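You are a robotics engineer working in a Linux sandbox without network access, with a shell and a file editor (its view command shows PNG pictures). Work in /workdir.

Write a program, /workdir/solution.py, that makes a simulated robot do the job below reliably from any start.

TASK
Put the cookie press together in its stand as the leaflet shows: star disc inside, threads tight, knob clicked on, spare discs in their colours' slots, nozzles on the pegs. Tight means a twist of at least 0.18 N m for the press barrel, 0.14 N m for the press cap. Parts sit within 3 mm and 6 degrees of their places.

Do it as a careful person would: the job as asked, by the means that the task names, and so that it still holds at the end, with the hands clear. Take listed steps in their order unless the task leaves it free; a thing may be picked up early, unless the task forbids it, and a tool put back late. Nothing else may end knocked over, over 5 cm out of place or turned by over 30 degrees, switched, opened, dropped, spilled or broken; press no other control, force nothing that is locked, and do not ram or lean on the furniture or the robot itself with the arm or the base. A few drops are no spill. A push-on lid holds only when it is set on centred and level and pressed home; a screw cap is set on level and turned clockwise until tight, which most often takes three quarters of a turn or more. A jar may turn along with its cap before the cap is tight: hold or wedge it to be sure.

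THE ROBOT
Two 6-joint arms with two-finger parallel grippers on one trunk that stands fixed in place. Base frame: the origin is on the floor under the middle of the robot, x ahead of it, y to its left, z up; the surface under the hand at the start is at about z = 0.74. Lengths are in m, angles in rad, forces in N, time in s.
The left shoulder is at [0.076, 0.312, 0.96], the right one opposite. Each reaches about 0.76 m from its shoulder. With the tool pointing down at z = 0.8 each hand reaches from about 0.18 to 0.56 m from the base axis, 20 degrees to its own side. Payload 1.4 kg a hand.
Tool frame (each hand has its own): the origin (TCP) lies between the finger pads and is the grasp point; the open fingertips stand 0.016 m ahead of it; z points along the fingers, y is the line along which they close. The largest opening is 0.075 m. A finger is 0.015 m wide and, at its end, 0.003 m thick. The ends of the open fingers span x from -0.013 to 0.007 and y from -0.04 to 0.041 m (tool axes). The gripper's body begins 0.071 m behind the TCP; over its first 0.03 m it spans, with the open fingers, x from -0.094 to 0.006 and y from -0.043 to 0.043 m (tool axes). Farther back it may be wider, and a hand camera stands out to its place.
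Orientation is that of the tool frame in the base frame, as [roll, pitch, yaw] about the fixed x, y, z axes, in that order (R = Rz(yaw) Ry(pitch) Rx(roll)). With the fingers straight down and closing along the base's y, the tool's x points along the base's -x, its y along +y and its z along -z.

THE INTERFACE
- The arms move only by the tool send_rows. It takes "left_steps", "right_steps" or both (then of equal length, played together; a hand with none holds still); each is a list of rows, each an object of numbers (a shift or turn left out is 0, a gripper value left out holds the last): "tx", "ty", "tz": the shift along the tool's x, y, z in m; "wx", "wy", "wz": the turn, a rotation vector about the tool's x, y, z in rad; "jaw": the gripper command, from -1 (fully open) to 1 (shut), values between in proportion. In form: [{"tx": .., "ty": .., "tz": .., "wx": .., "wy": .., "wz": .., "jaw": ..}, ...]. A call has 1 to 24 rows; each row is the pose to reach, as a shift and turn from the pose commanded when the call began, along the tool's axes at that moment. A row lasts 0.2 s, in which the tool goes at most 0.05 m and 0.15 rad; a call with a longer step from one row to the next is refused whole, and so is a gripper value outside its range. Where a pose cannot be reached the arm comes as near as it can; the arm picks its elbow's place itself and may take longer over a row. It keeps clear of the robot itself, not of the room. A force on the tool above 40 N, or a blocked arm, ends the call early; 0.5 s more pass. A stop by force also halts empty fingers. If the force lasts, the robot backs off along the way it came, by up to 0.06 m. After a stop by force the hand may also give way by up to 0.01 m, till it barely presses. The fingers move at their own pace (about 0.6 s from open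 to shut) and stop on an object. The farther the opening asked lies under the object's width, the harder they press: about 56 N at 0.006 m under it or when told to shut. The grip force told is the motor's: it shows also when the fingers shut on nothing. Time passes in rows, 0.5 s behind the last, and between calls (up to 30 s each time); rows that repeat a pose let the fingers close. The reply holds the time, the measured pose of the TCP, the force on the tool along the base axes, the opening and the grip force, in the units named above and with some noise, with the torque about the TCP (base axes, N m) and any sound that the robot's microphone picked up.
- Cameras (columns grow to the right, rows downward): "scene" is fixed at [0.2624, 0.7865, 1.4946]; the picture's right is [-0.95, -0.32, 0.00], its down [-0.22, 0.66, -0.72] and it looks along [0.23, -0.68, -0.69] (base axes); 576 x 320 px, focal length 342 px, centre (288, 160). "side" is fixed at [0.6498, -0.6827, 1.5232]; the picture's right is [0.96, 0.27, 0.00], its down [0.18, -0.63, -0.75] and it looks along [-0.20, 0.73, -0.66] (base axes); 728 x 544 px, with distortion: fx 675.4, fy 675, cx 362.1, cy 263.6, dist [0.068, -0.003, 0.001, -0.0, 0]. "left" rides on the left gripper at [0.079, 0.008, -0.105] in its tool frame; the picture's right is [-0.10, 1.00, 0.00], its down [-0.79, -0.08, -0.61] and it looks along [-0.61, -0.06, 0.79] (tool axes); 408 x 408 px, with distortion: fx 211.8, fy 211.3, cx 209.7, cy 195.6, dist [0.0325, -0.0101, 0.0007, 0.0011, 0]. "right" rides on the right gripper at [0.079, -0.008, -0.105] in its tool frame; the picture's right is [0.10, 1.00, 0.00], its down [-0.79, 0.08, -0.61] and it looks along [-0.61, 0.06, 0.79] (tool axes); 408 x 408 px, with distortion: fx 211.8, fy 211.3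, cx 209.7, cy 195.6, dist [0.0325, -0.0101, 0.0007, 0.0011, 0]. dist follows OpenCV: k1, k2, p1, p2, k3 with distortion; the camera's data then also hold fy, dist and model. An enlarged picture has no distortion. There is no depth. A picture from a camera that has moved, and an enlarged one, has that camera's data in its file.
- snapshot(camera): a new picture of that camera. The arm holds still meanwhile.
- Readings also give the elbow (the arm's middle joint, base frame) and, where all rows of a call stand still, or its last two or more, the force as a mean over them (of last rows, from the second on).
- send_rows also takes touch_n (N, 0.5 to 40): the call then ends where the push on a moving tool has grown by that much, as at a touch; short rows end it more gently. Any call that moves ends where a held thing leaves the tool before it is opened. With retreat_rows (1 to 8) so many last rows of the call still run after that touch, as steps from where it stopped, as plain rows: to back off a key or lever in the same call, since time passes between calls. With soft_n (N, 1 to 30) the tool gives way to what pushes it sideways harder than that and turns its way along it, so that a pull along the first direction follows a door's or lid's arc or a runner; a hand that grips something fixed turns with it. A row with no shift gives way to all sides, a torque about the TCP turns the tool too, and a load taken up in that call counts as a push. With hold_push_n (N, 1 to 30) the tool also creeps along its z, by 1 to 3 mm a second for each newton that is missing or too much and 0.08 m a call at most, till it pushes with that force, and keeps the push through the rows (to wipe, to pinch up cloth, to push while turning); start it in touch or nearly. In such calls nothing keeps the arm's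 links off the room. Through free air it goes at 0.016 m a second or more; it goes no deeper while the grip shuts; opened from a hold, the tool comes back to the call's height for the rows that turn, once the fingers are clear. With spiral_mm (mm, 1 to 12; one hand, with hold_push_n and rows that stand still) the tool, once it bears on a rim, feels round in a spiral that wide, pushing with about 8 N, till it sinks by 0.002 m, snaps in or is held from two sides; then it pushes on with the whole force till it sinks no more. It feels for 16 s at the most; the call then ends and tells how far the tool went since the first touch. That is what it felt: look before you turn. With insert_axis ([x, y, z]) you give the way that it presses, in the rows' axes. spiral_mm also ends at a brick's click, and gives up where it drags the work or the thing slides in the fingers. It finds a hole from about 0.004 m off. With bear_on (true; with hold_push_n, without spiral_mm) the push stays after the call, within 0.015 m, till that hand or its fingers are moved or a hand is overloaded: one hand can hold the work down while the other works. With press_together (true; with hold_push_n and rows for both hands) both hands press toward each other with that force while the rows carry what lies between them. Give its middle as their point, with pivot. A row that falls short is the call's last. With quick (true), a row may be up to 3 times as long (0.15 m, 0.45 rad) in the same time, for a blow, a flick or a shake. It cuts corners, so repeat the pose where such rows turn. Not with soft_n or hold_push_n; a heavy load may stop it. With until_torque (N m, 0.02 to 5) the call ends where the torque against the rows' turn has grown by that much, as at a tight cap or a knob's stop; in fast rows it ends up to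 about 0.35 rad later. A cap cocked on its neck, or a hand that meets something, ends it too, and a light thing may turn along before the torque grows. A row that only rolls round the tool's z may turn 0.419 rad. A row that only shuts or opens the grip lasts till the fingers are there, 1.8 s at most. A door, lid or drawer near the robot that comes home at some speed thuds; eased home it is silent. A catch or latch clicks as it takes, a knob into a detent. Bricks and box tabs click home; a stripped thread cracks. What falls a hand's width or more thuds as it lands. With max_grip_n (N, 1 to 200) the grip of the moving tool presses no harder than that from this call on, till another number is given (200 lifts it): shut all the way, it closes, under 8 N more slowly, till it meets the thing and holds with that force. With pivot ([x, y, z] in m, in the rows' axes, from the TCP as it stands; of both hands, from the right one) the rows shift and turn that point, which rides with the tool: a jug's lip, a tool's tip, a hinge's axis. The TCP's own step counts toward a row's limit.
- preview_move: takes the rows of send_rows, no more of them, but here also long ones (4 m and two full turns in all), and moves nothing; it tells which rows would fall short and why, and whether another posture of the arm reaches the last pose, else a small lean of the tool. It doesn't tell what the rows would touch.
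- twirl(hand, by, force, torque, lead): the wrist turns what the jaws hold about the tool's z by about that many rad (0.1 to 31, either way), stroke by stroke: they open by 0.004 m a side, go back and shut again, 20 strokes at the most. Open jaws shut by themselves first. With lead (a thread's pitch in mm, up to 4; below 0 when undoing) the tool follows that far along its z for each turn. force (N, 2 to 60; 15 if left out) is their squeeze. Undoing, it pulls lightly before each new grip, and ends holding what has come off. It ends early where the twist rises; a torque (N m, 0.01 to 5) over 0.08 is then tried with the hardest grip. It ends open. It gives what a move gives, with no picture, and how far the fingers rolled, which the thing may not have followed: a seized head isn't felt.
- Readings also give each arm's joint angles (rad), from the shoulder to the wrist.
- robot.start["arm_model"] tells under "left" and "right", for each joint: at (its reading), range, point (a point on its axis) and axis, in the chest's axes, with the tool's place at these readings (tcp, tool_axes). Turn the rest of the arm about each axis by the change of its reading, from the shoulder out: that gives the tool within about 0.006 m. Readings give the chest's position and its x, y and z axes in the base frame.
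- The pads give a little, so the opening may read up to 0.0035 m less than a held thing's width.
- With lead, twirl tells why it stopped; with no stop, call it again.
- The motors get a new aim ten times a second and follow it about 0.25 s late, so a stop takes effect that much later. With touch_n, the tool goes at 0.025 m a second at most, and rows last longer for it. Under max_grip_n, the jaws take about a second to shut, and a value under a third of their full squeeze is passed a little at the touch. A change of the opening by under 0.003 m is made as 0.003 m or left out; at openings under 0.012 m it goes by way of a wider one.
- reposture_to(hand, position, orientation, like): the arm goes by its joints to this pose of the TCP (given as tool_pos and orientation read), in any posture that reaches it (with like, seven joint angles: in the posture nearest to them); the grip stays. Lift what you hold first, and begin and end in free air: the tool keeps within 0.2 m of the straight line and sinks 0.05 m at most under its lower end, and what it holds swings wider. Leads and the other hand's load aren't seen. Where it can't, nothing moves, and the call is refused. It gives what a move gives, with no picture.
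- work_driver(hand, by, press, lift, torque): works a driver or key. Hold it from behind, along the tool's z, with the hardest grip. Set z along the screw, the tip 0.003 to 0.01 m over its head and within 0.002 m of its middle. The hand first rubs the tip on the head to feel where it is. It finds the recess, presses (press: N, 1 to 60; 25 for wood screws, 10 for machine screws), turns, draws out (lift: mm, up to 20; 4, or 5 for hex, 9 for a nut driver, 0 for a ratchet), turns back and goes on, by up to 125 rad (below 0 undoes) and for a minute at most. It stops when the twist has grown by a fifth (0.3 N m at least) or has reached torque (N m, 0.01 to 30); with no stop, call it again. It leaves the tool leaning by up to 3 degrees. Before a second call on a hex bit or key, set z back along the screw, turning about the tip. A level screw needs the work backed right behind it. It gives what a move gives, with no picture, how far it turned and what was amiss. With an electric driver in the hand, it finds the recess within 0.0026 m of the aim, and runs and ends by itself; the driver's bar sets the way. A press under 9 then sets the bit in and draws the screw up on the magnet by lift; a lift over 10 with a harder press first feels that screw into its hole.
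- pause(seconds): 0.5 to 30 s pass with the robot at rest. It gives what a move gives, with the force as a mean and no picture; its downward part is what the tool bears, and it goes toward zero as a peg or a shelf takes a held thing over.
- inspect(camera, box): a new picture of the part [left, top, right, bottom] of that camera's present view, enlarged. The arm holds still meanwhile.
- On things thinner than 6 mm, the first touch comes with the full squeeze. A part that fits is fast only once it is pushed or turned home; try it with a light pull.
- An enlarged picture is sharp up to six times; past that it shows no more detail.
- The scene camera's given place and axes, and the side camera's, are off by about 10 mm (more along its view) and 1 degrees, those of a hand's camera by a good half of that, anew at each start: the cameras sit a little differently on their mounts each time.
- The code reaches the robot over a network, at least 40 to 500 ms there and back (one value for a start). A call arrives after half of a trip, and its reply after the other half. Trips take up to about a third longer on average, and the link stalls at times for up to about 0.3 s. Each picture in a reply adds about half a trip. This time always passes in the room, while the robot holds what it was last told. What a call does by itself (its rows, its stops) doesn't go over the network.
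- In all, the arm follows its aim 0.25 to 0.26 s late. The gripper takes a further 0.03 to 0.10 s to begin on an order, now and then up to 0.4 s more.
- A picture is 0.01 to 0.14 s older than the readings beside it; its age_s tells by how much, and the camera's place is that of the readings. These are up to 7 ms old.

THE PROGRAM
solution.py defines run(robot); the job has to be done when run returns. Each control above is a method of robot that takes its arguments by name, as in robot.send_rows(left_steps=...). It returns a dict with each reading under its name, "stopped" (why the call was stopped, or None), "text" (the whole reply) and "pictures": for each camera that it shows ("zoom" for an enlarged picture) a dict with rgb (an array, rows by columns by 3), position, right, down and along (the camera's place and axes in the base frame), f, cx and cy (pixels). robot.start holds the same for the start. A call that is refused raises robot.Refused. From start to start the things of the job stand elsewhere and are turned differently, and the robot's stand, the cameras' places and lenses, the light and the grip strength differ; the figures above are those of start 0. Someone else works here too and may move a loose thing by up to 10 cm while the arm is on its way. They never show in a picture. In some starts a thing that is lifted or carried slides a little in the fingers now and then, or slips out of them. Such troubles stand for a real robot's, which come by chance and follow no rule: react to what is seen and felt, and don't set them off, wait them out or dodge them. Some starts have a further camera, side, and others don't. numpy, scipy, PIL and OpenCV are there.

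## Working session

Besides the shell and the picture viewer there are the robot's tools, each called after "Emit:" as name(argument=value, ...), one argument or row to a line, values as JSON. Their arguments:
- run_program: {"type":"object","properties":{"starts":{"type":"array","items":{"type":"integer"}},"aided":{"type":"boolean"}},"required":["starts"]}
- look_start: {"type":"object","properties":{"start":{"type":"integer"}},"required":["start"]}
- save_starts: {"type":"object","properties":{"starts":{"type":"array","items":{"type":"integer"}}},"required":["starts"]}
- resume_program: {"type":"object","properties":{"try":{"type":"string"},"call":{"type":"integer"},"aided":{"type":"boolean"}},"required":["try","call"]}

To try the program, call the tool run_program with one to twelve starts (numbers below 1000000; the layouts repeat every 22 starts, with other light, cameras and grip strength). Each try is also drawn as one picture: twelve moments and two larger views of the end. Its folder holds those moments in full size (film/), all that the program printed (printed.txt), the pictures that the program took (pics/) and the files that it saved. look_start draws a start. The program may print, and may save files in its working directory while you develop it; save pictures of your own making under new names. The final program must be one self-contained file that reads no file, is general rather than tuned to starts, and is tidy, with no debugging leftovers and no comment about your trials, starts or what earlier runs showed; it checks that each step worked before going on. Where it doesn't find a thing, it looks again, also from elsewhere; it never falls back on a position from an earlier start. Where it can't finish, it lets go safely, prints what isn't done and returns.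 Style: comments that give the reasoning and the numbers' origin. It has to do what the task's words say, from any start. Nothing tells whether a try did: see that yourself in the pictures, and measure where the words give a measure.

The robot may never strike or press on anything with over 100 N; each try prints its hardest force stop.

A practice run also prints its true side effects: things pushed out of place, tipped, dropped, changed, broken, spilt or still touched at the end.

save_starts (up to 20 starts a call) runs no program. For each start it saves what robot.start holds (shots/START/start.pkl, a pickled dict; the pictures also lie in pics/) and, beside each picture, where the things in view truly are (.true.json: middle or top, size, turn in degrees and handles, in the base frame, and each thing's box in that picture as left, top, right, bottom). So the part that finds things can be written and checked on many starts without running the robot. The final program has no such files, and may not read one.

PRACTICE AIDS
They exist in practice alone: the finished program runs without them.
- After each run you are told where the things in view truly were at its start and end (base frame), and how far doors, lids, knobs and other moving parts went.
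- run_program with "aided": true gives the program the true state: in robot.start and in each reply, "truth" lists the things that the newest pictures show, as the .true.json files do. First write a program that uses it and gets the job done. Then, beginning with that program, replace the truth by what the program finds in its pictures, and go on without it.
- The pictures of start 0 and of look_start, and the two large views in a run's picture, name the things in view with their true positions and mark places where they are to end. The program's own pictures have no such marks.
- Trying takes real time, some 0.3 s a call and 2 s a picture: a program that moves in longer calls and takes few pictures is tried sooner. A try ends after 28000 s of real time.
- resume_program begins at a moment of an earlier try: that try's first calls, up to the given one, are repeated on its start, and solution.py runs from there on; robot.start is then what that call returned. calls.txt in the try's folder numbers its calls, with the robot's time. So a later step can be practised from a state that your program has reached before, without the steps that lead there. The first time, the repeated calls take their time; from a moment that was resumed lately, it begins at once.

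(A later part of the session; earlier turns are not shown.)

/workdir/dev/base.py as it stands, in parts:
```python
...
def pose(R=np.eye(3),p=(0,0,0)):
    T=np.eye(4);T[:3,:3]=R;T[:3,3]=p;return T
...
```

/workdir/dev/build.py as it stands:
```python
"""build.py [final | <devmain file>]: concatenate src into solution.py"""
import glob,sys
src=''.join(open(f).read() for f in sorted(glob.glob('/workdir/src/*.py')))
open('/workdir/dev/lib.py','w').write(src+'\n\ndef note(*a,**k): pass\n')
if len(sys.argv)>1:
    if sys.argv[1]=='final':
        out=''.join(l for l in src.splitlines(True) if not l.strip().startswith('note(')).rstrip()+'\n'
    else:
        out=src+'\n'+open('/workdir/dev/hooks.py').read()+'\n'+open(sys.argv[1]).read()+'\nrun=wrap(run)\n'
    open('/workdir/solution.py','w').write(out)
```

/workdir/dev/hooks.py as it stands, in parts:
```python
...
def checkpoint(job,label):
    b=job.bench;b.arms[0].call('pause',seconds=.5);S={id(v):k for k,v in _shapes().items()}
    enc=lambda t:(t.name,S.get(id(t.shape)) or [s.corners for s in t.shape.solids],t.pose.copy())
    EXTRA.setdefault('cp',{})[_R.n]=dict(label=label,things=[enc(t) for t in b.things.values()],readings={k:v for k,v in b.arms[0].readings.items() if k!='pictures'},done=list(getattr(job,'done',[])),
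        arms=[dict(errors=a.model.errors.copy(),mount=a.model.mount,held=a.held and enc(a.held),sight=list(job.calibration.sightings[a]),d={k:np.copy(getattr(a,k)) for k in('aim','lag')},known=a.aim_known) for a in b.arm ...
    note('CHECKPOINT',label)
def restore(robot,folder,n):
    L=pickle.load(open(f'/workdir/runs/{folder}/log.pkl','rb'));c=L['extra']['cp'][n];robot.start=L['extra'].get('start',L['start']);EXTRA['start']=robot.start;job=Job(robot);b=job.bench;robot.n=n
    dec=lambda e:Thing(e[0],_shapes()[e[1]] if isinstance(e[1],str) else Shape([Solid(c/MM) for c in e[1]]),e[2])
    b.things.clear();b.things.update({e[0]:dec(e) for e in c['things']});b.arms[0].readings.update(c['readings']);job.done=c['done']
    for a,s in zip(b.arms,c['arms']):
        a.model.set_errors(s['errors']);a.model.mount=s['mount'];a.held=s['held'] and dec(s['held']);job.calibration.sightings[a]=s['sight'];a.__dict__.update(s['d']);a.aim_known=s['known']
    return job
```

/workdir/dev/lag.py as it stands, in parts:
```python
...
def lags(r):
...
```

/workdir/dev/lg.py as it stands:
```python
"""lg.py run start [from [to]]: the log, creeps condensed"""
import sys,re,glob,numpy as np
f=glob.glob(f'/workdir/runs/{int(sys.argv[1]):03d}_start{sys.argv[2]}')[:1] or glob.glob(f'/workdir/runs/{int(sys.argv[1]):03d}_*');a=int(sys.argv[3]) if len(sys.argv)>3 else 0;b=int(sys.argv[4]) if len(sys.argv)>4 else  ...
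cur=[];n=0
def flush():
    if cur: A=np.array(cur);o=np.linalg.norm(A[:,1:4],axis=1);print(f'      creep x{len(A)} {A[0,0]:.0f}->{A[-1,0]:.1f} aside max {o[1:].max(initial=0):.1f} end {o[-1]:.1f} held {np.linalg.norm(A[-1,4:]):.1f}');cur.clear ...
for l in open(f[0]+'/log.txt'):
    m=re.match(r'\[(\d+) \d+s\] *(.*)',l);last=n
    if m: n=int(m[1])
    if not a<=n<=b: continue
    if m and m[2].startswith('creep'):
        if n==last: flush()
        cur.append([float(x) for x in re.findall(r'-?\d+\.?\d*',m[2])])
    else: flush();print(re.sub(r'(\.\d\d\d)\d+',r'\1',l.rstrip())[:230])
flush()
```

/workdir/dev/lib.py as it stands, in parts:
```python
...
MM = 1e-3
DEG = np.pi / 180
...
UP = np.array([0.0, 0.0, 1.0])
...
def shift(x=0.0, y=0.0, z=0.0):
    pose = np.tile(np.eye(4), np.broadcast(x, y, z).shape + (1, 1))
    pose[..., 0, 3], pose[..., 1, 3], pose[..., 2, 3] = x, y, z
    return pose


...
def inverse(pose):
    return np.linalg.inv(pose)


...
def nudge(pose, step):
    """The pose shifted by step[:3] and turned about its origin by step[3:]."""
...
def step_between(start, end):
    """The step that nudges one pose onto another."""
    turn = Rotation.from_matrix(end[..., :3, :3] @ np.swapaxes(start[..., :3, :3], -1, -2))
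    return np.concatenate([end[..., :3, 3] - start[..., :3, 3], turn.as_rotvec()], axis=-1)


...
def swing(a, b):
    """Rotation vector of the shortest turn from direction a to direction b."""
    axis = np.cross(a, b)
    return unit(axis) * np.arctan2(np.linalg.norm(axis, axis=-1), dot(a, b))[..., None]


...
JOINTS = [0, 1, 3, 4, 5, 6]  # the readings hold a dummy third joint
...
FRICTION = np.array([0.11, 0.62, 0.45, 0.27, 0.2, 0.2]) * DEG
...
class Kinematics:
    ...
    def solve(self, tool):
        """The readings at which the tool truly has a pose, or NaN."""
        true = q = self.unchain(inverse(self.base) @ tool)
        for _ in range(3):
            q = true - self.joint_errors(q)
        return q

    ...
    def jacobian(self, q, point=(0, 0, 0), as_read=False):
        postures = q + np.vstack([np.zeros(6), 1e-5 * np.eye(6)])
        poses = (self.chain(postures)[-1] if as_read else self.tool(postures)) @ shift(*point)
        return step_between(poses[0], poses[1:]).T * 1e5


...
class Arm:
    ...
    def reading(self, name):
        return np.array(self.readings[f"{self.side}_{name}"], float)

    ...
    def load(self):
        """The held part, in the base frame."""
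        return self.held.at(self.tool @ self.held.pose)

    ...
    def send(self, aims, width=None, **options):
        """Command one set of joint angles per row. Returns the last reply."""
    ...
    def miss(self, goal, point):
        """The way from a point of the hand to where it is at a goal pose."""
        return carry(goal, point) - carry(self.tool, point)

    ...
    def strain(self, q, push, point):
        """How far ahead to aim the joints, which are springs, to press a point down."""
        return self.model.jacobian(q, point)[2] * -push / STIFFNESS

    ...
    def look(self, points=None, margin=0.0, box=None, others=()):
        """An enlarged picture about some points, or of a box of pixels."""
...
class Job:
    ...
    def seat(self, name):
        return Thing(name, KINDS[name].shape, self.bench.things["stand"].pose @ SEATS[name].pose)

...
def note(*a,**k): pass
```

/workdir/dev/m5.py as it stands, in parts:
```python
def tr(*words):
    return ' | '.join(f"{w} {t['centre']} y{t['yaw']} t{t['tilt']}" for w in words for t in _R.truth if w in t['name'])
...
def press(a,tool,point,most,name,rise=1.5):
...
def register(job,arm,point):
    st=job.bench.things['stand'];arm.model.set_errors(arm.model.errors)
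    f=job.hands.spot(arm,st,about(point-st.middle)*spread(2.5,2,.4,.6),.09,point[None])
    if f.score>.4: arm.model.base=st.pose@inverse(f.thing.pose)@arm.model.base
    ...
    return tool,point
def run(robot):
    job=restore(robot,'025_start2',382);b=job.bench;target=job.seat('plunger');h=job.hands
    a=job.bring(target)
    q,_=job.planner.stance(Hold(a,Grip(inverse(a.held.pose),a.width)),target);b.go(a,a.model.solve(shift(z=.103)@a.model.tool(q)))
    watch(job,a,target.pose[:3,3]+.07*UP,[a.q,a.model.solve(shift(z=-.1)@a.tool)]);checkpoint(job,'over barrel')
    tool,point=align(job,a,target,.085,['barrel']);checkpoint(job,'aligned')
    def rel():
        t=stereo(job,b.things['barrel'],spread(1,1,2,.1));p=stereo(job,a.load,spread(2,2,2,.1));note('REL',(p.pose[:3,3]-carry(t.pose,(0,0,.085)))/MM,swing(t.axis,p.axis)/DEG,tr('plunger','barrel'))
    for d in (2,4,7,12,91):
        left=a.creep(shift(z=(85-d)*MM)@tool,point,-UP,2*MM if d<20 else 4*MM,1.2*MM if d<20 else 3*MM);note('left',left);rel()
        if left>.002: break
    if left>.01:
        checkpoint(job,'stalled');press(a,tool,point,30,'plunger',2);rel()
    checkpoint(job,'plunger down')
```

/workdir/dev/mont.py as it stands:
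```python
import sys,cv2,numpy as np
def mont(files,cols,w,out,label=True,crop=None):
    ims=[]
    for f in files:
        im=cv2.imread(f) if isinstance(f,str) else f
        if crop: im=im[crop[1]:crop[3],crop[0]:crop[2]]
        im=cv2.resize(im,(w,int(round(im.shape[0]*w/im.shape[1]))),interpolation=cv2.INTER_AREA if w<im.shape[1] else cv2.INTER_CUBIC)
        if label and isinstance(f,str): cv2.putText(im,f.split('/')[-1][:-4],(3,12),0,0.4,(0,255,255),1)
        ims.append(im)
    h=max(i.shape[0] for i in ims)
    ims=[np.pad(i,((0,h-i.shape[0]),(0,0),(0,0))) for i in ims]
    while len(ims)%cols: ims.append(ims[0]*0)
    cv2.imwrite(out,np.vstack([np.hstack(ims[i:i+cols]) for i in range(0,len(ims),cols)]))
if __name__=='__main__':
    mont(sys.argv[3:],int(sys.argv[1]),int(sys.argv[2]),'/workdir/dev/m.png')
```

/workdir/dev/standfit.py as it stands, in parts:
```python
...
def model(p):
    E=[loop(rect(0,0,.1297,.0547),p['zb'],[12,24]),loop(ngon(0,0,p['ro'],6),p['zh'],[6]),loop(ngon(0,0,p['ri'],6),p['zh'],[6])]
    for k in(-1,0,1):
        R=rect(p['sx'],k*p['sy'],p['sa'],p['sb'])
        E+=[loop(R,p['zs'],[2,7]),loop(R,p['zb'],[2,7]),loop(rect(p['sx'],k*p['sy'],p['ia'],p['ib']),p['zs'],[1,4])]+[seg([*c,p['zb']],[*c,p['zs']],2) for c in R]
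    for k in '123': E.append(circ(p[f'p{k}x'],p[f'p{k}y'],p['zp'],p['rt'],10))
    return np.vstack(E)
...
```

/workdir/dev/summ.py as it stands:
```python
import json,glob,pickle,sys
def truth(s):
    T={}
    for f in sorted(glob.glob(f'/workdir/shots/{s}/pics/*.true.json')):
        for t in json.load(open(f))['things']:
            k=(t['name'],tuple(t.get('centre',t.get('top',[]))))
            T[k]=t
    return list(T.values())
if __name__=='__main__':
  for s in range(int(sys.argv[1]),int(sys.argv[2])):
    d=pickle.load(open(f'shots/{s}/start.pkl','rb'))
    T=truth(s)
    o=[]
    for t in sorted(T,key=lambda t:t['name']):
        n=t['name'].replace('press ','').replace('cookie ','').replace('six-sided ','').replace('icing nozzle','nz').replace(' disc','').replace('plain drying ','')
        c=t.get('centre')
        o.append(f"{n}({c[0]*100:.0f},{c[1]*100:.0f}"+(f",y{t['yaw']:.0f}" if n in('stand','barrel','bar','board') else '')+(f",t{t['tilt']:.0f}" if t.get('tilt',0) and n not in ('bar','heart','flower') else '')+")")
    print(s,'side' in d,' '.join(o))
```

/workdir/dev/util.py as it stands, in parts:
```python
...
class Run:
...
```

```bash
cd /workdir; python3 dev/lg.py 28 2 | cut -c1-200 | grep -v "spot stand"
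```

```text
[382 474s] plan plunger 0.175 R9/30 (0.42,0.05,t0)
[385 482s] spot plunger 0.852 126 [ 1.9 0.4 0.1 -0.5 0.8 -0. ]
      creep x5 19->0.3 aside max 3.3 end 0.9 held 0.0
[390 486s] spot plunger 0.843 126 [ 0.4 -0.9 0.2 -0. 0.1 -0. ]
      creep x8 26->-0.1 aside max 2.3 end 1.3 held 0.0
[399 494s] gripped 0.008 0.009 34.2
[401 496s] spot plunger 0.810 120 [-4.8 -0.9 -0.5 -0.6 1.5 0. ]
[401 496s] plan plunger 0.065 (0.42,0.05,t0)
[403 503s] watch [-0.7 0.5 0.4] [-0.4 -0.4 0.8] 344
[404 504s] CHECKPOINT over barrel
[408 504s] stereo barrel 0.813 269 [ 0.5 0.1 -0.7 -0.2 0.3 0. ]
[410 504s] stereo plunger 0.808 234 [-0.4 0.2 0.1 1.1 -0.7 -0. ]
[410 504s] tilt [-0.2 -0.5 0. ] off [ 4.2 6.3 -97.5] plunger [0.435, 0.044, 0.917] y105.0 t1 | barrel [0.438, 0.05, 0.805] y154.0 t0
      creep x8 10->-1.6 aside max 2.1 end 0.5 held 0.0
[421 512s] stereo barrel 0.803 243 [ 0.5 0.2 -0.4 -0.1 0.2 -0. ]
[423 512s] stereo plunger 0.792 234 [-0.3 0.1 0. 0.4 -0.2 -0. ]
[423 512s] tilt [-0.9 0.1 0. ] off [ 0.7 -0.2 -86.5] plunger [0.438, 0.05, 0.906] y105.0 t1 | barrel [0.438, 0.05, 0.805] y154.0 t0
      creep x2 -0->-0.3 aside max 0.2 end 0.2 held 0.0
[428 514s] stereo barrel 0.830 242 [ 0.7 0.3 -0.6 -0. 0. -0. ]
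[430 514s] stereo plunger 0.801 232 [ 0.1 0.1 0. -0. 0.1 0. ]
[430 514s] tilt [-0.9 0. 0. ] off [ 0.6 -0.3 -86.7] plunger [0.438, 0.05, 0.906] y105.0 t1 | barrel [0.438, 0.05, 0.805] y154.0 t0
      creep x2 -0->-0.9 aside max 0.1 end 0.1 held 0.0
[435 517s] stereo barrel 0.817 243 [ 0.6 0.2 -0.5 -0.1 0. -0. ]
[437 517s] stereo plunger 0.797 233 [-0.1 -0.1 0.1 0. -0. -0. ]
[437 517s] tilt [-0.9 0. 0. ] off [ 0.6 -0.3 -86.8] plunger [0.438, 0.05, 0.906] y105.0 t1 | barrel [0.438, 0.05, 0.805] y154.0 t0
      creep x2 -0->-0.2 aside max 0.2 end 0.2 held 0.0
[439 520s] CHECKPOINT aligned
      creep x3 4->-0.8 aside max 1.1 end 1.1 held 0.0
[441 522s] left -0.000
[443 522s] stereo barrel 0.796 243 [ 1. -0.2 0. -0.4 0.3 -0. ]
[445 522s] stereo plunger 0.761 216 [-0.2 -0.1 -0.7 -0.1 0.1 0. ]
[445 522s] REL [-1.3 -0.4 -4.1] [ 1.1 0. -0. ] plunger [0.437, 0.05, 0.901] y105.0 t1 | barrel [0.438, 0.05, 0.805] y154.0 t0
      creep x2 2->0.6 aside max 0.9 end 0.9 held 0.1
[446 524s] left 0.000
[448 524s] stereo barrel 0.784 245 [ 1.4 -0.7 -0. -0.3 0.3 -0. ]
[450 524s] stereo plunger 0.789 209 [-0.1 0.1 -0.7 -0.1 0.2 0. ]
[450 524s] REL [-1.1 -0.2 -4.3] [ 1. -0. -0.] plunger [0.437, 0.05, 0.901] y105.0 t1 | barrel [0.438, 0.05, 0.805] y154.0 t0
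      creep x16 4->2.1 aside max 3.0 end 2.9 held 0.8
[466 538s] left 0.002
[468 538s] stereo barrel 0.803 239 [ 1.6 0.4 -1.2 0.4 -0.1 0. ]
[470 538s] stereo plunger 0.804 201 [-1.9 -1.6 0.6 -1.3 1.4 0. ]
[470 538s] REL [-0.3 0.6 -3.9] [ 1.3 -0.7 -0. ] plunger [0.437, 0.049, 0.9] y106.0 t2 | barrel [0.438, 0.05, 0.805] y155.0 t0
[471 540s] CHECKPOINT plunger down
[471 540s] real 103 in calls 98
```

```bash
cd /workdir; python3 - <<'E'
s=open('dev/m5.py').read()
s=s[:s.index('def run(robot)')]
s+='''def run(robot):
    job=restore(robot,'028_start2',471);b=job.bench;target=job.seat('plunger');h=job.hands;a=b.arms[1]
    for x in b.arms: register(job,x,b.things['stand'].middle)
    P=nudge(a.load.pose,np.r_[target.pose[:3,3]-a.load.pose[:3,3],swing(a.load.axis,UP)]);tool=P@inverse(a.held.pose);point=a.held.pose[:3,3]
    press(a,tool,point,4,'plunger',2)
    left=-a.miss(tool,point)[2]
    for push in (4,8):
      for rad in (2,4):
        ang=np.arange(24)*np.pi/4;sw=np.c_[np.cos(ang),np.sin(ang)]*rad*MM*np.sin(np.linspace(.2,np.pi,24))[:,None]
        Q=a.model.solve(shift(*sw.T,left)@tool);a.send(Q+a.strain(Q[-1],push,point))
        a.look(box=(0,0,400,400));note('wiggle',push,rad,'at',-a.miss(tool,point)/MM,step_between(tool,a.tool)[3:]/DEG,'F',a.reading('wrist_force'),tr('plunger','barrel'))
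        if left+a.miss(tool,point)[2]>.005: break
      if left+a.miss(tool,point)[2]>.005: break
    press(a,tool,point,30,'plunger',2)
    checkpoint(job,'plunger down')
'''
open('dev/m5.py','w').write(s)
E
python3 dev/build.py dev/m5.py
```

```text
(no output)
```

Emit:
resume_program(
  try="028_start2",
  call=471,
  aided=true,
)

```text
start 2: the program ran to its end; ended at 608 s after 83 calls; force stops 0; side effects: press plunger is still touched; picture: runs/029_start2/film.png
truly, at the start (base frame, m): cookie press stand middle [0.438, 0.05, 0.756], turned 15.0 degrees; six-sided press ring middle [0.473, 0.301, 0.76], turned 95.0 degrees; star disc middle [0.451, -0.26, 0.761], turned 102.0 degrees; heart disc middle [0.501, -0.264, 0.773], turned 82.0 degrees; flower disc middle [0.58, -0.275, 0.773], turned 82.0 degrees; bar disc middle [0.541, -0.269, 0.773], turned 82.0 degrees; press plunger middle [0.624, -0.146, 0.806], turned 73.0 degrees; icing nozzle middle [0.48, 0.369, 0.771], turned -22.0 degrees; icing nozzle middle [0.58, 0.34, 0.771], turned 65.0 degrees; icing nozzle middle [0.525, 0.404, 0.771], turned 83.0 degrees; press barrel middle [0.622, 0.409, 0.774], turned 163.0 degrees; press cap middle [0.583, 0.272, 0.758], turned -86.0 degrees; press knob middle [0.614, -0.302, 0.763], turned 90.0 degrees; plain drying board middle [0.537, 0.352, 0.745], turned -97.0 degrees; striped tea towel middle [0.57, -0.43, 0.763], its own corners [[0.57, -0.462, 0.741], [0.68, -0.37, 0.749], [0.567, -0.375, 0.779], [0.414, -0.519, 0.741]], 21% lying open; slotted drying board middle [0.528, -0.212, 0.752], turned -98.0 degrees
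truly, at the end (base frame, m): cookie press stand middle [0.438, 0.05, 0.756], turned 15.0 degrees; six-sided press ring middle [0.438, 0.05, 0.768], turned 72.0 degrees; heart disc middle [0.501, -0.264, 0.774], turned 82.0 degrees; flower disc middle [0.58, -0.275, 0.774], turned 82.0 degrees; bar disc middle [0.527, 0.04, 0.781], turned 14.0 degrees; press plunger middle [0.438, 0.051, 0.825], turned 106.0 degrees; icing nozzle middle [0.48, 0.369, 0.771], turned -22.0 degrees; icing nozzle middle [0.58, 0.34, 0.771], turned 66.0 degrees; icing nozzle middle [0.525, 0.404, 0.771], turned 83.0 degrees; press barrel middle [0.438, 0.05, 0.805], turned 155.0 degrees; press cap middle [0.583, 0.272, 0.758], turned -86.0 degrees; press knob middle [0.614, -0.302, 0.763], turned 90.0 degrees; plain drying board middle [0.537, 0.352, 0.745], turned -97.0 degrees; slotted drying board middle [0.528, -0.212, 0.752], turned -98.0 degrees; cookie press leaflet middle [0.779, 0.064, 0.873], turned -92.0 degrees
```

```bash
cd /workdir; python3 dev/lg.py 29 2 | cut -c1-200 | grep -v "spot stand"
```

```text
[475 543s] push 0 at [ 0.4 1.6 80.7] [ 1. -0.5 0.2] F [-1.8 -2.6 -1.4] plunger [0.44, 0.052, 0.901] y106.0 t1 | barrel [0.439, 0.051, 0.806] y155.0 t1
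[477 544s] push 2 at [-1.3 0.3 79.5] [ 0.5 -0.1 0.2] F [-2.4 -2.7 -0.4] plunger [0.439, 0.051, 0.9] y106.0 t2 | barrel [0.438, 0.05, 0.805] y155.0 t0
[479 545s] push 2 at [-1.3 0.3 79.3] [ 0.5 -0.1 0.2] F [-2.8 -2.4 1.7] plunger [0.439, 0.051, 0.9] y106.0 t2 | barrel [0.438, 0.05, 0.805] y155.0 t0
[481 546s] push 4 at [-1.3 0.1 78.9] [0.4 0. 0.2] F [2.4 1. 5.8] plunger [0.439, 0.051, 0.9] y106.0 t2 | barrel [0.438, 0.05, 0.805] y155.0 t0
[484 553s] wiggle 4 2 at [ 0.4 2. 79.2] [ 0.3 -0. 0.1] F [0.2 0.7 2.5] plunger [0.439, 0.051, 0.9] y106.0 t2 | barrel [0.438, 0.05, 0.805] y155.0 t0
[486 559s] wiggle 4 4 at [ 0.5 1.4 78.8] [ 0.1 -0.1 0. ] F [ 0.5 -0.5 3. ] plunger [0.438, 0.051, 0.9] y106.0 t1 | barrel [0.438, 0.05, 0.805] y155.0 t0
[488 564s] wiggle 8 2 at [ 0.3 0.5 76.8] [-0.1 0.2 0. ] F [ 0.3 -0.1 6.8] plunger [0.438, 0.051, 0.899] y106.0 t1 | barrel [0.438, 0.05, 0.805] y155.0 t0
[490 570s] wiggle 8 4 at [-0.4 0.4 76.2] [-0.2 0.3 0. ] F [0.9 0.1 6.6] plunger [0.438, 0.051, 0.898] y106.0 t1 | barrel [0.438, 0.05, 0.805] y155.0 t0
[492 572s] push 0 at [ 1.1 1. 78.1] [ 0.2 -0.3 -0. ] F [-1. -0.7 2.4] plunger [0.438, 0.051, 0.898] y106.0 t1 | barrel [0.438, 0.05, 0.805] y155.0 t0
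[494 573s] push 2 at [ 0.6 1. 77.3] [ 0.3 -0.4 -0. ] F [1.4 1.2 3.2] plunger [0.438, 0.051, 0.898] y106.0 t1 | barrel [0.438, 0.05, 0.805] y155.0 t0
[496 574s] push 4 at [ 0.1 1.1 76.7] [ 0.2 -0.3 -0. ] F [ 1.1 -0.1 5.4] plunger [0.438, 0.051, 0.898] y106.0 t1 | barrel [0.438, 0.05, 0.805] y155.0 t0
[498 576s] push 6 at [ 0. 1. 76.] [ 0.3 -0.3 -0. ] F [-2.4 -2.9 5.8] plunger [0.438, 0.05, 0.898] y106.0 t1 | barrel [0.438, 0.05, 0.805] y155.0 t0
[500 577s] push 8 at [-0.1 0.8 75.3] [ 0.3 -0.3 -0. ] F [-0.7 0.8 10. ] plunger [0.438, 0.05, 0.898] y106.0 t1 | barrel [0.438, 0.05, 0.805] y155.0 t0
[502 578s] push 10 at [-0.7 0.9 74. ] [ 0.2 -0.2 0. ] F [-0.7 -0.2 9.5] plunger [0.438, 0.05, 0.898] y106.0 t1 | barrel [0.438, 0.05, 0.805] y155.0 t0
[504 579s] push 10 at [-1. 1.4 72.3] [ 0.1 -0.2 0.1] F [ 1.1 0.3 10.2] plunger [0.438, 0.05, 0.896] y106.0 t1 | barrel [0.438, 0.05, 0.805] y155.0 t0
[506 580s] push 10 at [-0.6 0.9 70.8] [ 0.2 -0.1 0. ] F [-1.3 -2.2 8.8] plunger [0.438, 0.05, 0.894] y106.0 t1 | barrel [0.438, 0.05, 0.805] y155.0 t0
[508 581s] push 10 at [-0.3 0.6 70.6] [ 0.2 -0.1 0. ] F [-0.4 -0.3 10.3] plunger [0.438, 0.05, 0.894] y106.0 t1 | barrel [0.438, 0.05, 0.805] y155.0 t0
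[510 582s] push 12 at [-1. -0.3 65.4] [ 0. 0.1 -0. ] F [ 0.3 0.4 11.4] plunger [0.438, 0.05, 0.89] y106.0 t1 | barrel [0.438, 0.05, 0.805] y155.0 t0
[512 584s] push 12 at [-1.7 0.6 56.5] [-0.2 0.3 0.1] F [ 0.5 2.9 11.5] plunger [0.438, 0.051, 0.881] y106.0 t1 | barrel [0.438, 0.05, 0.805] y155.0 t0
[514 585s] push 11 at [-0.7 0.3 50.2] [-0.2 0.3 -0. ] F [ 0.1 -0.5 11.4] plunger [0.438, 0.051, 0.874] y106.0 t1 | barrel [0.438, 0.05, 0.805] y155.0 t0
[516 586s] push 10 at [-0.6 0.8 45.4] [-0.2 0.3 0. ] F [-2.4 -1.9 10.3] plunger [0.438, 0.051, 0.869] y106.0 t1 | barrel [0.438, 0.05, 0.805] y155.0 t0
[518 587s] push 10 at [-0.6 0.7 42.8] [-0.2 0.2 0. ] F [-0.4 -0.1 10.2] plunger [0.438, 0.051, 0.867] y106.0 t1 | barrel [0.438, 0.05, 0.805] y155.0 t0
[520 588s] push 10 at [-0.5 0.6 40.7] [-0.2 0.2 0. ] F [-0.8 -0.8 10.2] plunger [0.438, 0.051, 0.865] y106.0 t1 | barrel [0.438, 0.05, 0.805] y155.0 t0
[522 589s] push 10 at [-0.8 1.1 38.2] [-0.1 0.2 0.1] F [-1. -0.4 11.8] plunger [0.438, 0.051, 0.863] y106.0 t1 | barrel [0.438, 0.05, 0.805] y155.0 t0
[524 590s] push 10 at [-0.7 1.1 34.7] [-0.1 0.1 0.1] F [ 0.2 -0.2 11.8] plunger [0.438, 0.051, 0.858] y106.0 t1 | barrel [0.438, 0.05, 0.805] y155.0 t0
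[526 592s] push 10 at [-0.4 1.1 31.2] [-0. 0. 0.1] F [ 0.9 0.5 10.4] plunger [0.438, 0.051, 0.855] y106.0 t1 | barrel [0.438, 0.05, 0.805] y155.0 t0
[528 592s] push 10 at [-0.4 1.2 27.3] [ 0.1 -0. 0. ] F [ 0.4 1.3 11. ] plunger [0.438, 0.05, 0.851] y106.0 t1 | barrel [0.438, 0.05, 0.805] y155.0 t0
[530 594s] push 10 at [-0.5 1. 25.1] [ 0.1 -0.1 0.1] F [ 0.4 -0.3 10.8] plunger [0.438, 0.05, 0.849] y106.0 t1 | barrel [0.438, 0.05, 0.805] y155.0 t0
[532 594s] push 10 at [-0.3 0.7 21.8] [ 0.1 -0.1 0. ] F [ 1.4 0.8 10.8] plunger [0.438, 0.05, 0.846] y106.0 t1 | barrel [0.438, 0.05, 0.805] y155.0 t0
[534 596s] push 10 at [-0.4 1.1 20.3] [ 0.1 -0.1 0. ] F [-0.4 0.2 9.9] plunger [0.438, 0.05, 0.845] y106.0 t1 | barrel [0.438, 0.05, 0.805] y155.0 t0
[536 596s] push 10 at [-0.3 1. 18.2] [ 0. -0. 0.] F [-0.3 -0.2 11.1] plunger [0.438, 0.05, 0.843] y106.0 t1 | barrel [0.438, 0.05, 0.805] y155.0 t0
[538 598s] push 10 at [-0.3 1.2 16.8] [ 0.1 -0.1 0.1] F [-0.3 0. 10.8] plunger [0.438, 0.05, 0.841] y106.0 t1 | barrel [0.438, 0.05, 0.805] y155.0 t0
[540 598s] push 10 at [-0. 0.7 14.5] [ 0.1 -0.1 0. ] F [-1. 0.8 11.4] plunger [0.438, 0.05, 0.839] y106.0 t1 | barrel [0.438, 0.05, 0.805] y155.0 t0
[542 600s] push 10 at [ 0.2 0.2 12.2] [-0. -0. -0.] F [ 0.8 0.8 11.1] plunger [0.438, 0.05, 0.837] y106.0 t1 | barrel [0.438, 0.05, 0.805] y155.0 t0
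[544 600s] push 10 at [-0. 1. 10.5] [ 0. -0.1 0. ] F [-0.2 -0.4 11.1] plunger [0.438, 0.05, 0.835] y106.0 t1 | barrel [0.438, 0.05, 0.805] y155.0 t0
[546 602s] push 10 at [0.3 0.5 8.4] [ 0. -0.1 0. ] F [-1.2 0. 10.7] plunger [0.438, 0.05, 0.833] y106.0 t1 | barrel [0.438, 0.05, 0.805] y155.0 t0
[548 602s] push 10 at [0.1 0.6 6.2] [ 0. -0. 0.] F [ 0.8 0.1 11.7] plunger [0.438, 0.051, 0.831] y106.0 t1 | barrel [0.438, 0.05, 0.805] y155.0 t0
[550 604s] push 10 at [-0. 0.7 3.9] [-0. 0. 0.1] F [-0.4 0.3 10.8] plunger [0.438, 0.051, 0.829] y106.0 t1 | barrel [0.438, 0.05, 0.805] y155.0 t0
[552 604s] push 10 at [0.3 0.8 0.6] [ 0. -0. 0.1] F [ 2.1 2. 10.6] plunger [0.438, 0.051, 0.825] y106.0 t1 | barrel [0.438, 0.05, 0.805] y155.0 t0
[554 608s] CHECKPOINT plunger down
[554 608s] real 270 in calls 179
```

```bash
cd /workdir
awk -F'[][ ]' '$2>=391 && $2<=410' runs/026_start2/log.txt | cut -c1-150; cd dev; python3 - <<'E'
from util import *
r=Run(26)
for n,name,k,o in r.log:
    if 391<=n<=400 and name=='send_rows':
        rows=k['right_steps'];print(n,len(rows),np.array([rows[-1][a] for a in('tx','ty','tz')])*1000,np.array([rows[-1][a] for a in('wx','wy','wz')])/DEG,o['right_tool_pos'],np.array(o['right_joint angles'])/DEG,o['t'])
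E
```

```text
[391 487s] spot plunger 0.8337 126 [-0. -0.2 -0.1 0. 0.1 -0. ]
[391 487s]   creep 25.6 [0.7 0.1 0.4] [0. 0. 0.]
[392 488s]   creep 20.5 [-1.2 -0.3 -0.7] [0. 0. 0.]
[393 489s]   creep 18.4 [-0.7 0.7 -0.3] [0. 0. 0.]
[394 490s]   creep 12.9 [ 3.1 -0. 1.7] [0. 0. 0.]
[395 490s]   creep 13.0 [-3.9 -1.9 -2.4] [0.2 0.1 0.3]
[396 491s]   creep 11.0 [-0.3 -0.2 -0.2] [0. 0. 0.]
[397 492s]   creep 9.1 [-1.8 -0.4 -1. ] [0. 0. 0.]
[398 493s]   creep 8.4 [-4.2 -1.1 -2.4] [0. 0. 0.]
[399 494s]   creep -2.8 [10.8 2.7 6.1] [0. 0. 0.]
[400 495s]   creep 4.0 [-4.5 -1.7 -2.6] [-0.1 -0. -0.1]
[401 496s]   creep -0.0 [2.8 1. 1.7] [0. 0. 0.]
[402 496s]   creep 10.5 [-7.8 -2.7 -4.5] [0. 0. 0.]
[403 498s]   creep 4.2 [3.2 1.6 1.9] [0. 0. 0.]
[404 498s]   creep 7.7 [-4.6 -1.4 -2.6] [0. 0. 0.]
[405 499s]   creep 3.7 [1.3 1.1 0.8] [0. 0. 0.]
[406 500s]   creep 3.0 [ 0.1 -0.7 0. ] [0. 0. 0.]
[407 501s]   creep 2.1 [-2.6 -1. -1.5] [0. 0. 0.]
[408 502s]   creep -0.0 [-0.6 0.3 -0.3] [0. 0. 0.]
[410 504s] gripped 0.008 0.009 33.9
392 1 [-0.407 -1.537  4.11 ] [-0. -0.  0.] [0.6141, -0.1393, 0.8855] [15.814 49.905  0.    59.187 35.581 91.387 10.199] 487.9
393 1 [ 1.083 -0.375  3.892] [-0.  0.  0.] [0.6148, -0.14, 0.8832] [15.699 50.191  0.    59.072 35.523 91.387 10.199] 488.8
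394 1 [1.062 1.862 3.886] [-0.  0.  0.] [0.6135, -0.1387, 0.8763] [15.928 50.879  0.    59.187 35.294 91.387 10.313] 489.6
395 1 [-5.468 -1.167  0.637] [0. 0. 0.] [0.6205, -0.1368, 0.8807] [15.928 52.025  0.    56.494 36.096 91.387 10.313] 490.4
396 1 [ 1.146 -0.828 -4.412] [-0.  0.  0.] [0.6179, -0.1383, 0.8766] [15.814 52.082  0.    57.009 36.211 91.387 10.313] 491.3
397 1 [0.584 0.072 9.425] [-0.  0.  0.] [0.6201, -0.1379, 0.8758] [15.814 52.483  0.    56.494 35.924 91.387 10.313] 492.1
398 1 [ 3.313 -0.564  2.058] [0. 0. 0.] [0.6228, -0.1371, 0.8768] [15.814 52.598  0.    56.379 35.409 91.387 10.313] 492.9
399 1 [ 3.769 -0.399 -2.416] [0. 0. 0.] [0.6135, -0.1395, 0.8578] [15.814 52.712  0.    59.588 34.206 91.387 10.313] 493.8
400 2 [-5.104  0.571  5.43 ] [-0. -0.  0.] [0.6249, -0.1361, 0.8733] [15.814 53.113  0.    56.379 34.492 91.387 10.313] 494.8
```

```bash
cd /workdir; cat dev/lag.py dev/m3.py; for r in 20 21 22 23 25 26 28; do for s in 1 2 4; do [ -d runs/0${r}_start$s ] && (echo -n "run $r $s: "; python3 dev/lg.py $r $s | grep creep | awk '{printf "%s/%s ", $2,$6}'; echo); done; done
```

```text
from util import *
def lags(r):
    aim={};out=[]
    for n,name,k,o in r.log:
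        if name=='reposture_to':
            P=shift(*k['position']);P[:3,:3]=Rotation.from_euler('xyz',k['orientation']).as_matrix();aim[k['hand']]=P;sides=[k['hand']]
        elif name=='send_rows':
            sides=[s for s in('left','right') if s+'_steps' in k]
            for s in sides:
                row=k[s+'_steps'][-1]
                if s not in aim: aim[s]=r.arms[s].model.chain(r.arms[s].home)[-1]
                aim[s]=aim[s]@nudge(np.eye(4),[row.get(x,0) for x in('tx','ty','tz','wx','wy','wz')])
        else: continue
        for s in sides:
            r.readings.update(o);a=r.arms[s];out.append(dict(n=n,name=name,side=s,aim=a.model.unchain(aim[s]),q=a.q,P=aim[s].copy(),rows=len(k.get(s+'_steps',[])),o=o,k=k))
    return out
if __name__=='__main__':
    r=Run(eval(sys.argv[1]));a,b=int(sys.argv[2]),int(sys.argv[3]);prev={}
    np.set_printoptions(precision=2,suppress=True,linewidth=220)
    for e in lags(r):
        p=prev.get(e['side'],e);prev[e['side']]=e
        if a<=e['n']<=b: print(e['n'],e['side'][0],e['rows'],'daim',(e['aim']-p['aim'])/DEG,'dq',(e['q']-p['q'])/DEG,'lag',(e['aim']-e['q'])/DEG,'F',np.array(e['o'][e['side']+'_wrist_force']))
def run(robot):
    T=layout(robot);job=Job(robot);b=job.bench;W=true_things(T);b.things=W;rng=np.random.default_rng(int(W['stand'].pose[0,3]*1e4))
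    for a in b.arms:
        for k in range(6):
            for _ in range(3000):
                p=carry(W['stand'].pose,(rng.uniform(-.1,.1),0,rng.uniform(.10,.16))) if k%2 else (rng.uniform(.4,.55),(.35 if a.side=='left' else -.28),.85)
                g=shift(*p)@rz(rng.uniform(-np.pi,np.pi))@ry(np.pi-(rng.uniform(20,80) if k%2 else rng.uniform(0,35))*DEG);q=a.model.solve(shift(z=.018)@g)
                if a.model.slack(q)>.3 and a.clearance(a.model.solve(shift(z=-.02)@g)[None],OPEN,b.obstacles(a))[0]>.02: break
            else: continue
            way=-UP if k%2 else g[:3,2]
            b.go(a,a.model.solve(shift(*(-.018*way+rng.normal(0,.002,3)))@g))
            note('A');a.creep(g,PADS,way,8*MM,1*MM);note('B');a.creep(shift(*.02*way)@g,PADS,way)
        b.park(a)
run 20 1: 
run 20 2: 
run 20 4: 
run 21 1: x6/2.7 x11/2.9 x5/1.7 x9/1.9 x6/4.6 x10/3.3 x3/2.2 x1/0.0 x5/2.0 x8/0.9 x16/3.0 x8/2.6 x5/1.6 x8/1.2 x4/1.3 x9/1.8 x8/1.6 x8/2.5 x5/2.1 x8/1.7 x6/2.4 x8/1.9 x16/2.5 x9/1.6 
run 21 2: x6/1.9 x9/2.2 x10/3.4 x9/3.0 x6/3.8 x8/1.3 x5/1.4 x8/1.2 x5/2.0 x9/1.9 x4/1.3 x9/1.2 x11/3.9 x8/2.2 x6/1.6 x10/3.3 x10/5.1 x12/2.6 x7/2.1 x8/2.0 x5/2.4 x7/1.0 x5/1.0 x8/1.2 
run 22 2: x5/1.9 x8/1.0 x5/1.6 x17/4.3 x5/0.9 x7/1.3 x7/1.2 x9/1.4 x5/1.7 x9/2.0 x5/0.8 x5/5.7 x8/2.8 x26/3.5 
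run 23 2: x8/2.9 x3/2.2 x1/0.0 x2/0.4 x2/0.1 x2/1.1 x1/0.0 x2/1.2 x4/1.3 
run 25 2: x8/1.9 x2/1.1 x1/0.0 x1/0.0 x1/0.0 x1/0.0 x2/0.7 x5/3.0 x8/2.0 x6/2.2 x18/4.4 x2/5.9 x2/8.1 
run 26 2: x5/3.3 x18/12.7 x5/2.6 x13/2.6 x5/2.9 x7/2.3 
run 28 2: x5/3.3 x8/2.3 x8/2.1 x2/0.2 x2/0.1 x2/0.2 x3/1.1 x2/0.9 x16/3.0 
```

```bash
cd /workdir/dev; cat > t20.py <<'E'
from lag import *
np.set_printoptions(precision=2,suppress=True,linewidth=220)
r=Run(26);cp=r.extra['cp'][383]
for a,s in zip(r.arms.values(),cp['arms']): a.home=s['d']['aim']
L=[e for e in lags(r) if e['side']=='right']
for p,e in zip(L,L[1:]):
    if 386<=e['n']<=408: print(e['n'],e['rows'],'daim',(e['aim']-p['aim'])[1:4]/DEG,'dq',(e['q']-p['q'])[1:4]/DEG,'lag',(e['aim']-e['q'])[1:4]/DEG,np.array(e['o']['right_wrist_force']))
E
python3 t20.py
```

```text
387 2 daim [ 1.21 -0.51 -0.7 ] dq [ 0.65  0.07 -0.86] lag [ 0.82  0.12 -0.32] [-3.2 -1.6  0.4]
388 2 daim [ 0.93 -0.49 -0.44] dq [ 0.79  0.04 -0.53] lag [ 0.96 -0.41 -0.23] [-3.5 -0.9  0.5]
389 1 daim [ 0.74 -0.85  0.11] dq [ 0.77 -0.34 -0.24] lag [ 0.93 -0.92  0.12] [-4.4 -1.1  0.3]
390 1 daim [ 0.31 -0.65  0.34] dq [ 0.29 -0.65  0.06] lag [ 0.95 -0.92  0.4 ] [-4.1 -0.5  0. ]
392 1 daim [ 0.83 -0.75 -0.08] dq [ 1.12 -1.25 -0.06] lag [ 0.66 -0.41  0.38] [-5.1 -0.2 -1.4]
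393 1 daim [ 0.51 -0.05 -0.46] dq [ 0.32 -0.12 -0.08] lag [ 0.85 -0.34 -0.  ] [-4.4 -1.6 -1.3]
394 1 daim [ 0.63 -0.32 -0.31] dq [ 0.66  0.14 -0.19] lag [ 0.82 -0.8  -0.12] [-4.8 -0.9 -0.8]
395 1 daim [ 1.37 -3.08  1.7 ] dq [ 1.14 -2.73  0.76] lag [ 1.05 -1.14  0.82] [-9.2 -3.7 -1.8]
396 1 daim [-1.22  1.58 -0.36] dq [0.06 0.53 0.13] lag [-0.23 -0.1   0.33] [4.1 2.1 1. ]
397 1 daim [ 1.81 -1.48 -0.33] dq [ 0.42 -0.47 -0.24] lag [ 1.16 -1.11  0.24] [-6.  -1.3  0.5]
398 1 daim [-0.39  1.54 -1.15] dq [ 0.1  -0.16 -0.56] lag [ 0.66  0.6  -0.35] [0.5 0.2 0.7]
399 1 daim [-1.37  2.56 -1.19] dq [ 0.15  3.21 -1.22] lag [-0.85 -0.05 -0.32] [ 5.5  1.1 -1.2]
400 2 daim [ 2.33 -3.94  1.61] dq [ 0.35 -3.17  0.35] lag [ 1.13 -0.82  0.94] [-7.9 -3.9 -0.5]
401 1 daim [-1.29  1.61 -0.32] dq [0.28 0.75 0.46] lag [-0.44  0.04  0.15] [ 5.1  1.5 -0.3]
402 1 daim [ 1.57 -4.12  2.55] dq [ 0.04 -3.16  1.92] lag [ 1.1  -0.92  0.78] [-8.9 -2.1 -1.4]
403 2 daim [-1.82  2.68 -0.87] dq [0.13 1.81 0.11] lag [-0.85 -0.04 -0.2 ] [ 3.4  0.6 -0.7]
404 1 daim [ 1.74 -1.91  0.18] dq [-0.01 -1.22 -0.27] lag [ 0.9  -0.73  0.25] [-4.5 -1.9 -0.2]
405 1 daim [-1.51  2.08 -0.57] dq [ 0.02  1.21 -0.26] lag [-0.63  0.13 -0.06] [ 3.8  0.5 -0.3]
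406 1 daim [ 1.48 -1.06 -0.42] dq [ 0.01  0.1  -0.59] lag [ 0.84 -1.03  0.11] [-5.  -0.7 -1.3]
407 1 daim [ 0.54 -0.41 -0.14] dq [ 0.41 -0.78 -0.1 ] lag [ 0.97 -0.66  0.07] [-0.1 -0.2 -0.6]
408 1 daim [-0.84  1.35 -0.52] dq [ 0.05  0.5  -0.27] lag [ 0.08  0.19 -0.18] [5.4 2.1 0.9]
```

```bash
cd /workdir/dev; cat > t20.py <<'E'
from lag import *
np.set_printoptions(precision=2,suppress=True,linewidth=220)
seqs=[]
for key,cpn,hi in [((20,1),0,1e9),((20,2),0,1e9),((20,4),0,1e9),((21,1),0,1e9),((21,2),0,1e9),((26,2),383,428),((28,2),0,0)]:
    r=Run(key)
    if cpn:
        for a,s in zip(r.arms.values(),r.extra['cp'][cpn]['arms']): a.home=s['d']['aim']
    for side in('left','right'):
        L=[e for e in lags(r) if e['side']==side and e['n']<hi];cur=None
        for p,e in zip(L,L[1:]):
            pure=np.linalg.norm(step_between(p['P'],e['P'])[3:])<1e-4
            if not pure: cur=dict(dir=np.sign(e['aim']-p['aim']),steps=[],key=key,lag=e['aim']-e['q']);seqs.append(cur)
            elif cur: cur['steps'].append((e['aim']-p['aim'],e['q']-p['q'],r.arms[side].model.jacobian(e['q'])[:3],e['rows']))
def ev(kind,F=FRICTION,**o):
    E=[]
    for s in seqs:
        lag=s['dir']*F;true=lag.copy();U=F.copy();Lo=-F.copy()
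        if kind=='abs': lag=s['lag'].clip(-F,F);true=s['lag'].copy()
        for i,(da,dq,J,rows) in enumerate(s['steps']):
            if kind=='adapt': x=true+da;pred=x-x.clip(Lo,U)
            elif kind=='over': x=lag+da;pred=x-x.clip(-F,F)
            else: x=lag+da;pred=x-x.clip(-F,F)
            if i and np.linalg.norm(J@pred)<.008: E.append(np.linalg.norm(J@(pred-dq))*1000)
            true=true+da-dq;mv=np.abs(dq)>.2*F+.03*DEG
            if kind=='old': lag=np.where(mv,np.sign(dq),lag+da).clip(-F,F)
            if kind=='same': lag=np.where(mv&(dq*da>0),np.sign(dq),lag+da).clip(-F,F)
            if kind=='same2': lag=np.where(mv&(dq*da>0),np.sign(dq),lag+da-dq).clip(-F,F)
            if kind=='over': lag=np.where(mv&(dq*da>0),np.sign(dq)*F+o['k']*(lag+da-dq-np.sign(dq)*F),(lag+da-dq)).clip(-F*o['m'],F*o['m'])
            if kind=='play': lag=(lag+da).clip(-F,F)
            if kind=='meas': lag=(lag+da-dq).clip(-F,F)
            if kind=='abs': lag=true.clip(-F,F)
            if kind=='adapt':
                k=o['k'];up=mv&(dq>0)&(da>0);dn=mv&(dq<0)&(da<0)
                U=np.where(up,U+k*(true-U),U);Lo=np.where(dn,Lo+k*(true-Lo),Lo);Lo=np.minimum(Lo,U)
    E=np.array(E);print(kind,o,len(E),'rms %.2f  p90 %.2f p98 %.2f max %.1f'%(np.sqrt((E**2).mean()),*np.percentile(E,[90,98,100])))
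for k in('old','same','same2','play','meas','abs'): ev(k)
for k in(.3,.5,.8): ev('adapt',k=k)
for k in(0,.3,.6,.9):
    for m in(1.3,1.7,2.5): ev('over',k=k,m=m)
E
python3 t20.py
```

```text
old {} 1017 rms 1.12  p90 1.56 p98 2.92 max 8.1
same {} 1017 rms 1.10  p90 1.56 p98 2.90 max 5.4
same2 {} 1017 rms 1.12  p90 1.58 p98 3.00 max 5.3
play {} 1017 rms 1.10  p90 1.56 p98 2.92 max 5.4
meas {} 1015 rms 1.51  p90 2.34 p98 3.80 max 7.8
abs {} 1017 rms 1.21  p90 1.91 p98 3.06 max 4.4
adapt {'k': 0.3} 1003 rms 1.50  p90 2.33 p98 3.66 max 7.5
adapt {'k': 0.5} 1005 rms 1.41  p90 2.14 p98 3.60 max 6.8
adapt {'k': 0.8} 1009 rms 1.46  p90 2.24 p98 3.79 max 7.3
over {'k': 0, 'm': 1.3} 1017 rms 1.19  p90 1.81 p98 2.98 max 5.3
over {'k': 0, 'm': 1.7} 1016 rms 1.30  p90 2.02 p98 3.19 max 5.3
over {'k': 0, 'm': 2.5} 1016 rms 1.36  p90 2.12 p98 3.34 max 5.3
over {'k': 0.3, 'm': 1.3} 1017 rms 1.12  p90 1.71 p98 2.61 max 4.5
over {'k': 0.3, 'm': 1.7} 1017 rms 1.21  p90 1.87 p98 2.97 max 4.6
over {'k': 0.3, 'm': 2.5} 1017 rms 1.25  p90 1.98 p98 3.05 max 4.6
over {'k': 0.6, 'm': 1.3} 1015 rms 1.14  p90 1.74 p98 2.63 max 6.6
over {'k': 0.6, 'm': 1.7} 1013 rms 1.23  p90 1.85 p98 2.96 max 6.0
over {'k': 0.6, 'm': 2.5} 1012 rms 1.28  p90 2.02 p98 3.08 max 5.9
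over {'k': 0.9, 'm': 1.3} 1013 rms 1.29  p90 1.92 p98 3.00 max 6.9
over {'k': 0.9, 'm': 1.7} 1010 rms 1.46  p90 2.25 p98 3.45 max 7.9
over {'k': 0.9, 'm': 2.5} 1009 rms 1.63  p90 2.62 p98 3.88 max 6.2
```

```bash
cd /workdir/dev; python3 - <<'E'
from util import *
np.set_printoptions(precision=1,suppress=True,linewidth=220)
for key in (22,25,26,28):
    r=Run(key);L=[e for e in r.log if e[1]!='inspect']
    for p,e,f in zip(L,L[1:],L[2:]):
        if e[2].get('max_grip_n',200)<200:
            s='left' if 'left_steps' in e[2] else 'right';P=[np.array(x[3][s+'_tool_pos'])*1000 for x in(p,e,f)];Q=[np.array(x[3][s+'_joint angles'])[JOINTS]/DEG for x in(p,e,f)]
            R=Rotation.from_euler('xyz',p[3][s+'_orientation']).as_matrix()
            print(key,e[0],s,(P[1]-P[0])@R,(P[2]-P[1])@R,(Q[2]-Q[0]),e[3]['t']-p[3]['t'],e[3][s+'_gripper_width'],f[3][s+'_gripper_width'])
E
```

```text
22 72 right [0.1 0.1 0.2] [0. 0. 0.] [ 0.   0.   0.   0.   0.  -0.1] 1.8000000000000114 0.0014 0.0014
22 120 left [-0.4 -0.1  0.3] [ 0.   0.3 -0.3] [ 0.   0.  -0.1 -0.1  0.   0. ] 1.299999999999983 0.0574 0.0573
22 164 right [-1.4  0.   0.2] [ 0.  -0.   0.1] [-0.1  0.3 -0.5  0.2  0.   0. ] 1.5999999999999943 0.0461 0.0461
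22 196 left [ 1.6 -0.9  1.9] [0. 0. 0.] [ 0.   0.   0.6 -0.8  0.1  0.3] 1.2999999999999545 0.0472 0.0472
25 244 left [ 1.9 -0.2  1.8] [0. 0. 0.] [-0.2  0.   0.6 -1.1 -0.6 -0.5] 1.8000000000000114 0.0475 0.0475
25 266 left [-1.4 -0.9 -0.6] [-0.1 -0.   0.1] [ 0.   0.  -0.3  0.3  0.   0.4] 1.900000000000034 0.047 0.047
25 287 left [-0.5 -0.4 -0.2] [0. 0. 0.] [ 0.   0.  -0.2  0.2  0.1  0.3] 2.0 0.0466 0.0466
25 308 left [-0.5 -0.7 -0.6] [-0.1 -0.   0.1] [ 0.1  0.2 -0.4  0.5  0.3  0.6] 2.0 0.0472 0.0472
25 329 left [-1.8 -1.2 -1.1] [-0.1 -0.   0.1] [ 0.2  0.2 -0.7  0.7  0.6  0.6] 2.0 0.047 0.0469
25 350 left [-0.3  0.   0. ] [0. 0. 0.] [ 0.   0.  -0.1  0.1  0.  -0.1] 2.0 0.0468 0.0466
25 372 left [-0.4 -0.   0.1] [0. 0. 0.] [-0.1  0.   0.  -0.1  0.  -0.1] 1.900000000000034 0.0472 0.0472
25 398 right [ 0.8 -0.2  0.8] [-0.   0.   0.1] [0.2 0.1 0.  0.  0.3 0. ] 1.3999999999999773 0.008 0.008
26 409 right [ 0.5 -0.2  0.2] [-0.1 -0.1  0. ] [0.  0.1 0.  0.1 0.  0. ] 1.400000000000034 0.008 0.008
26 479 left [0.1 1.8 0.4] [0. 0. 0.] [ 0.   0.   0.1  0.2 -0.2  0. ] 1.3999999999999773 0.0561 0.0561
28 398 right [-1.6 -0.1  0.6] [ 0.1 -0.   0.1] [-0.1  0.4 -0.6  0.2 -0.1  0. ] 1.5 0.008 0.008
```

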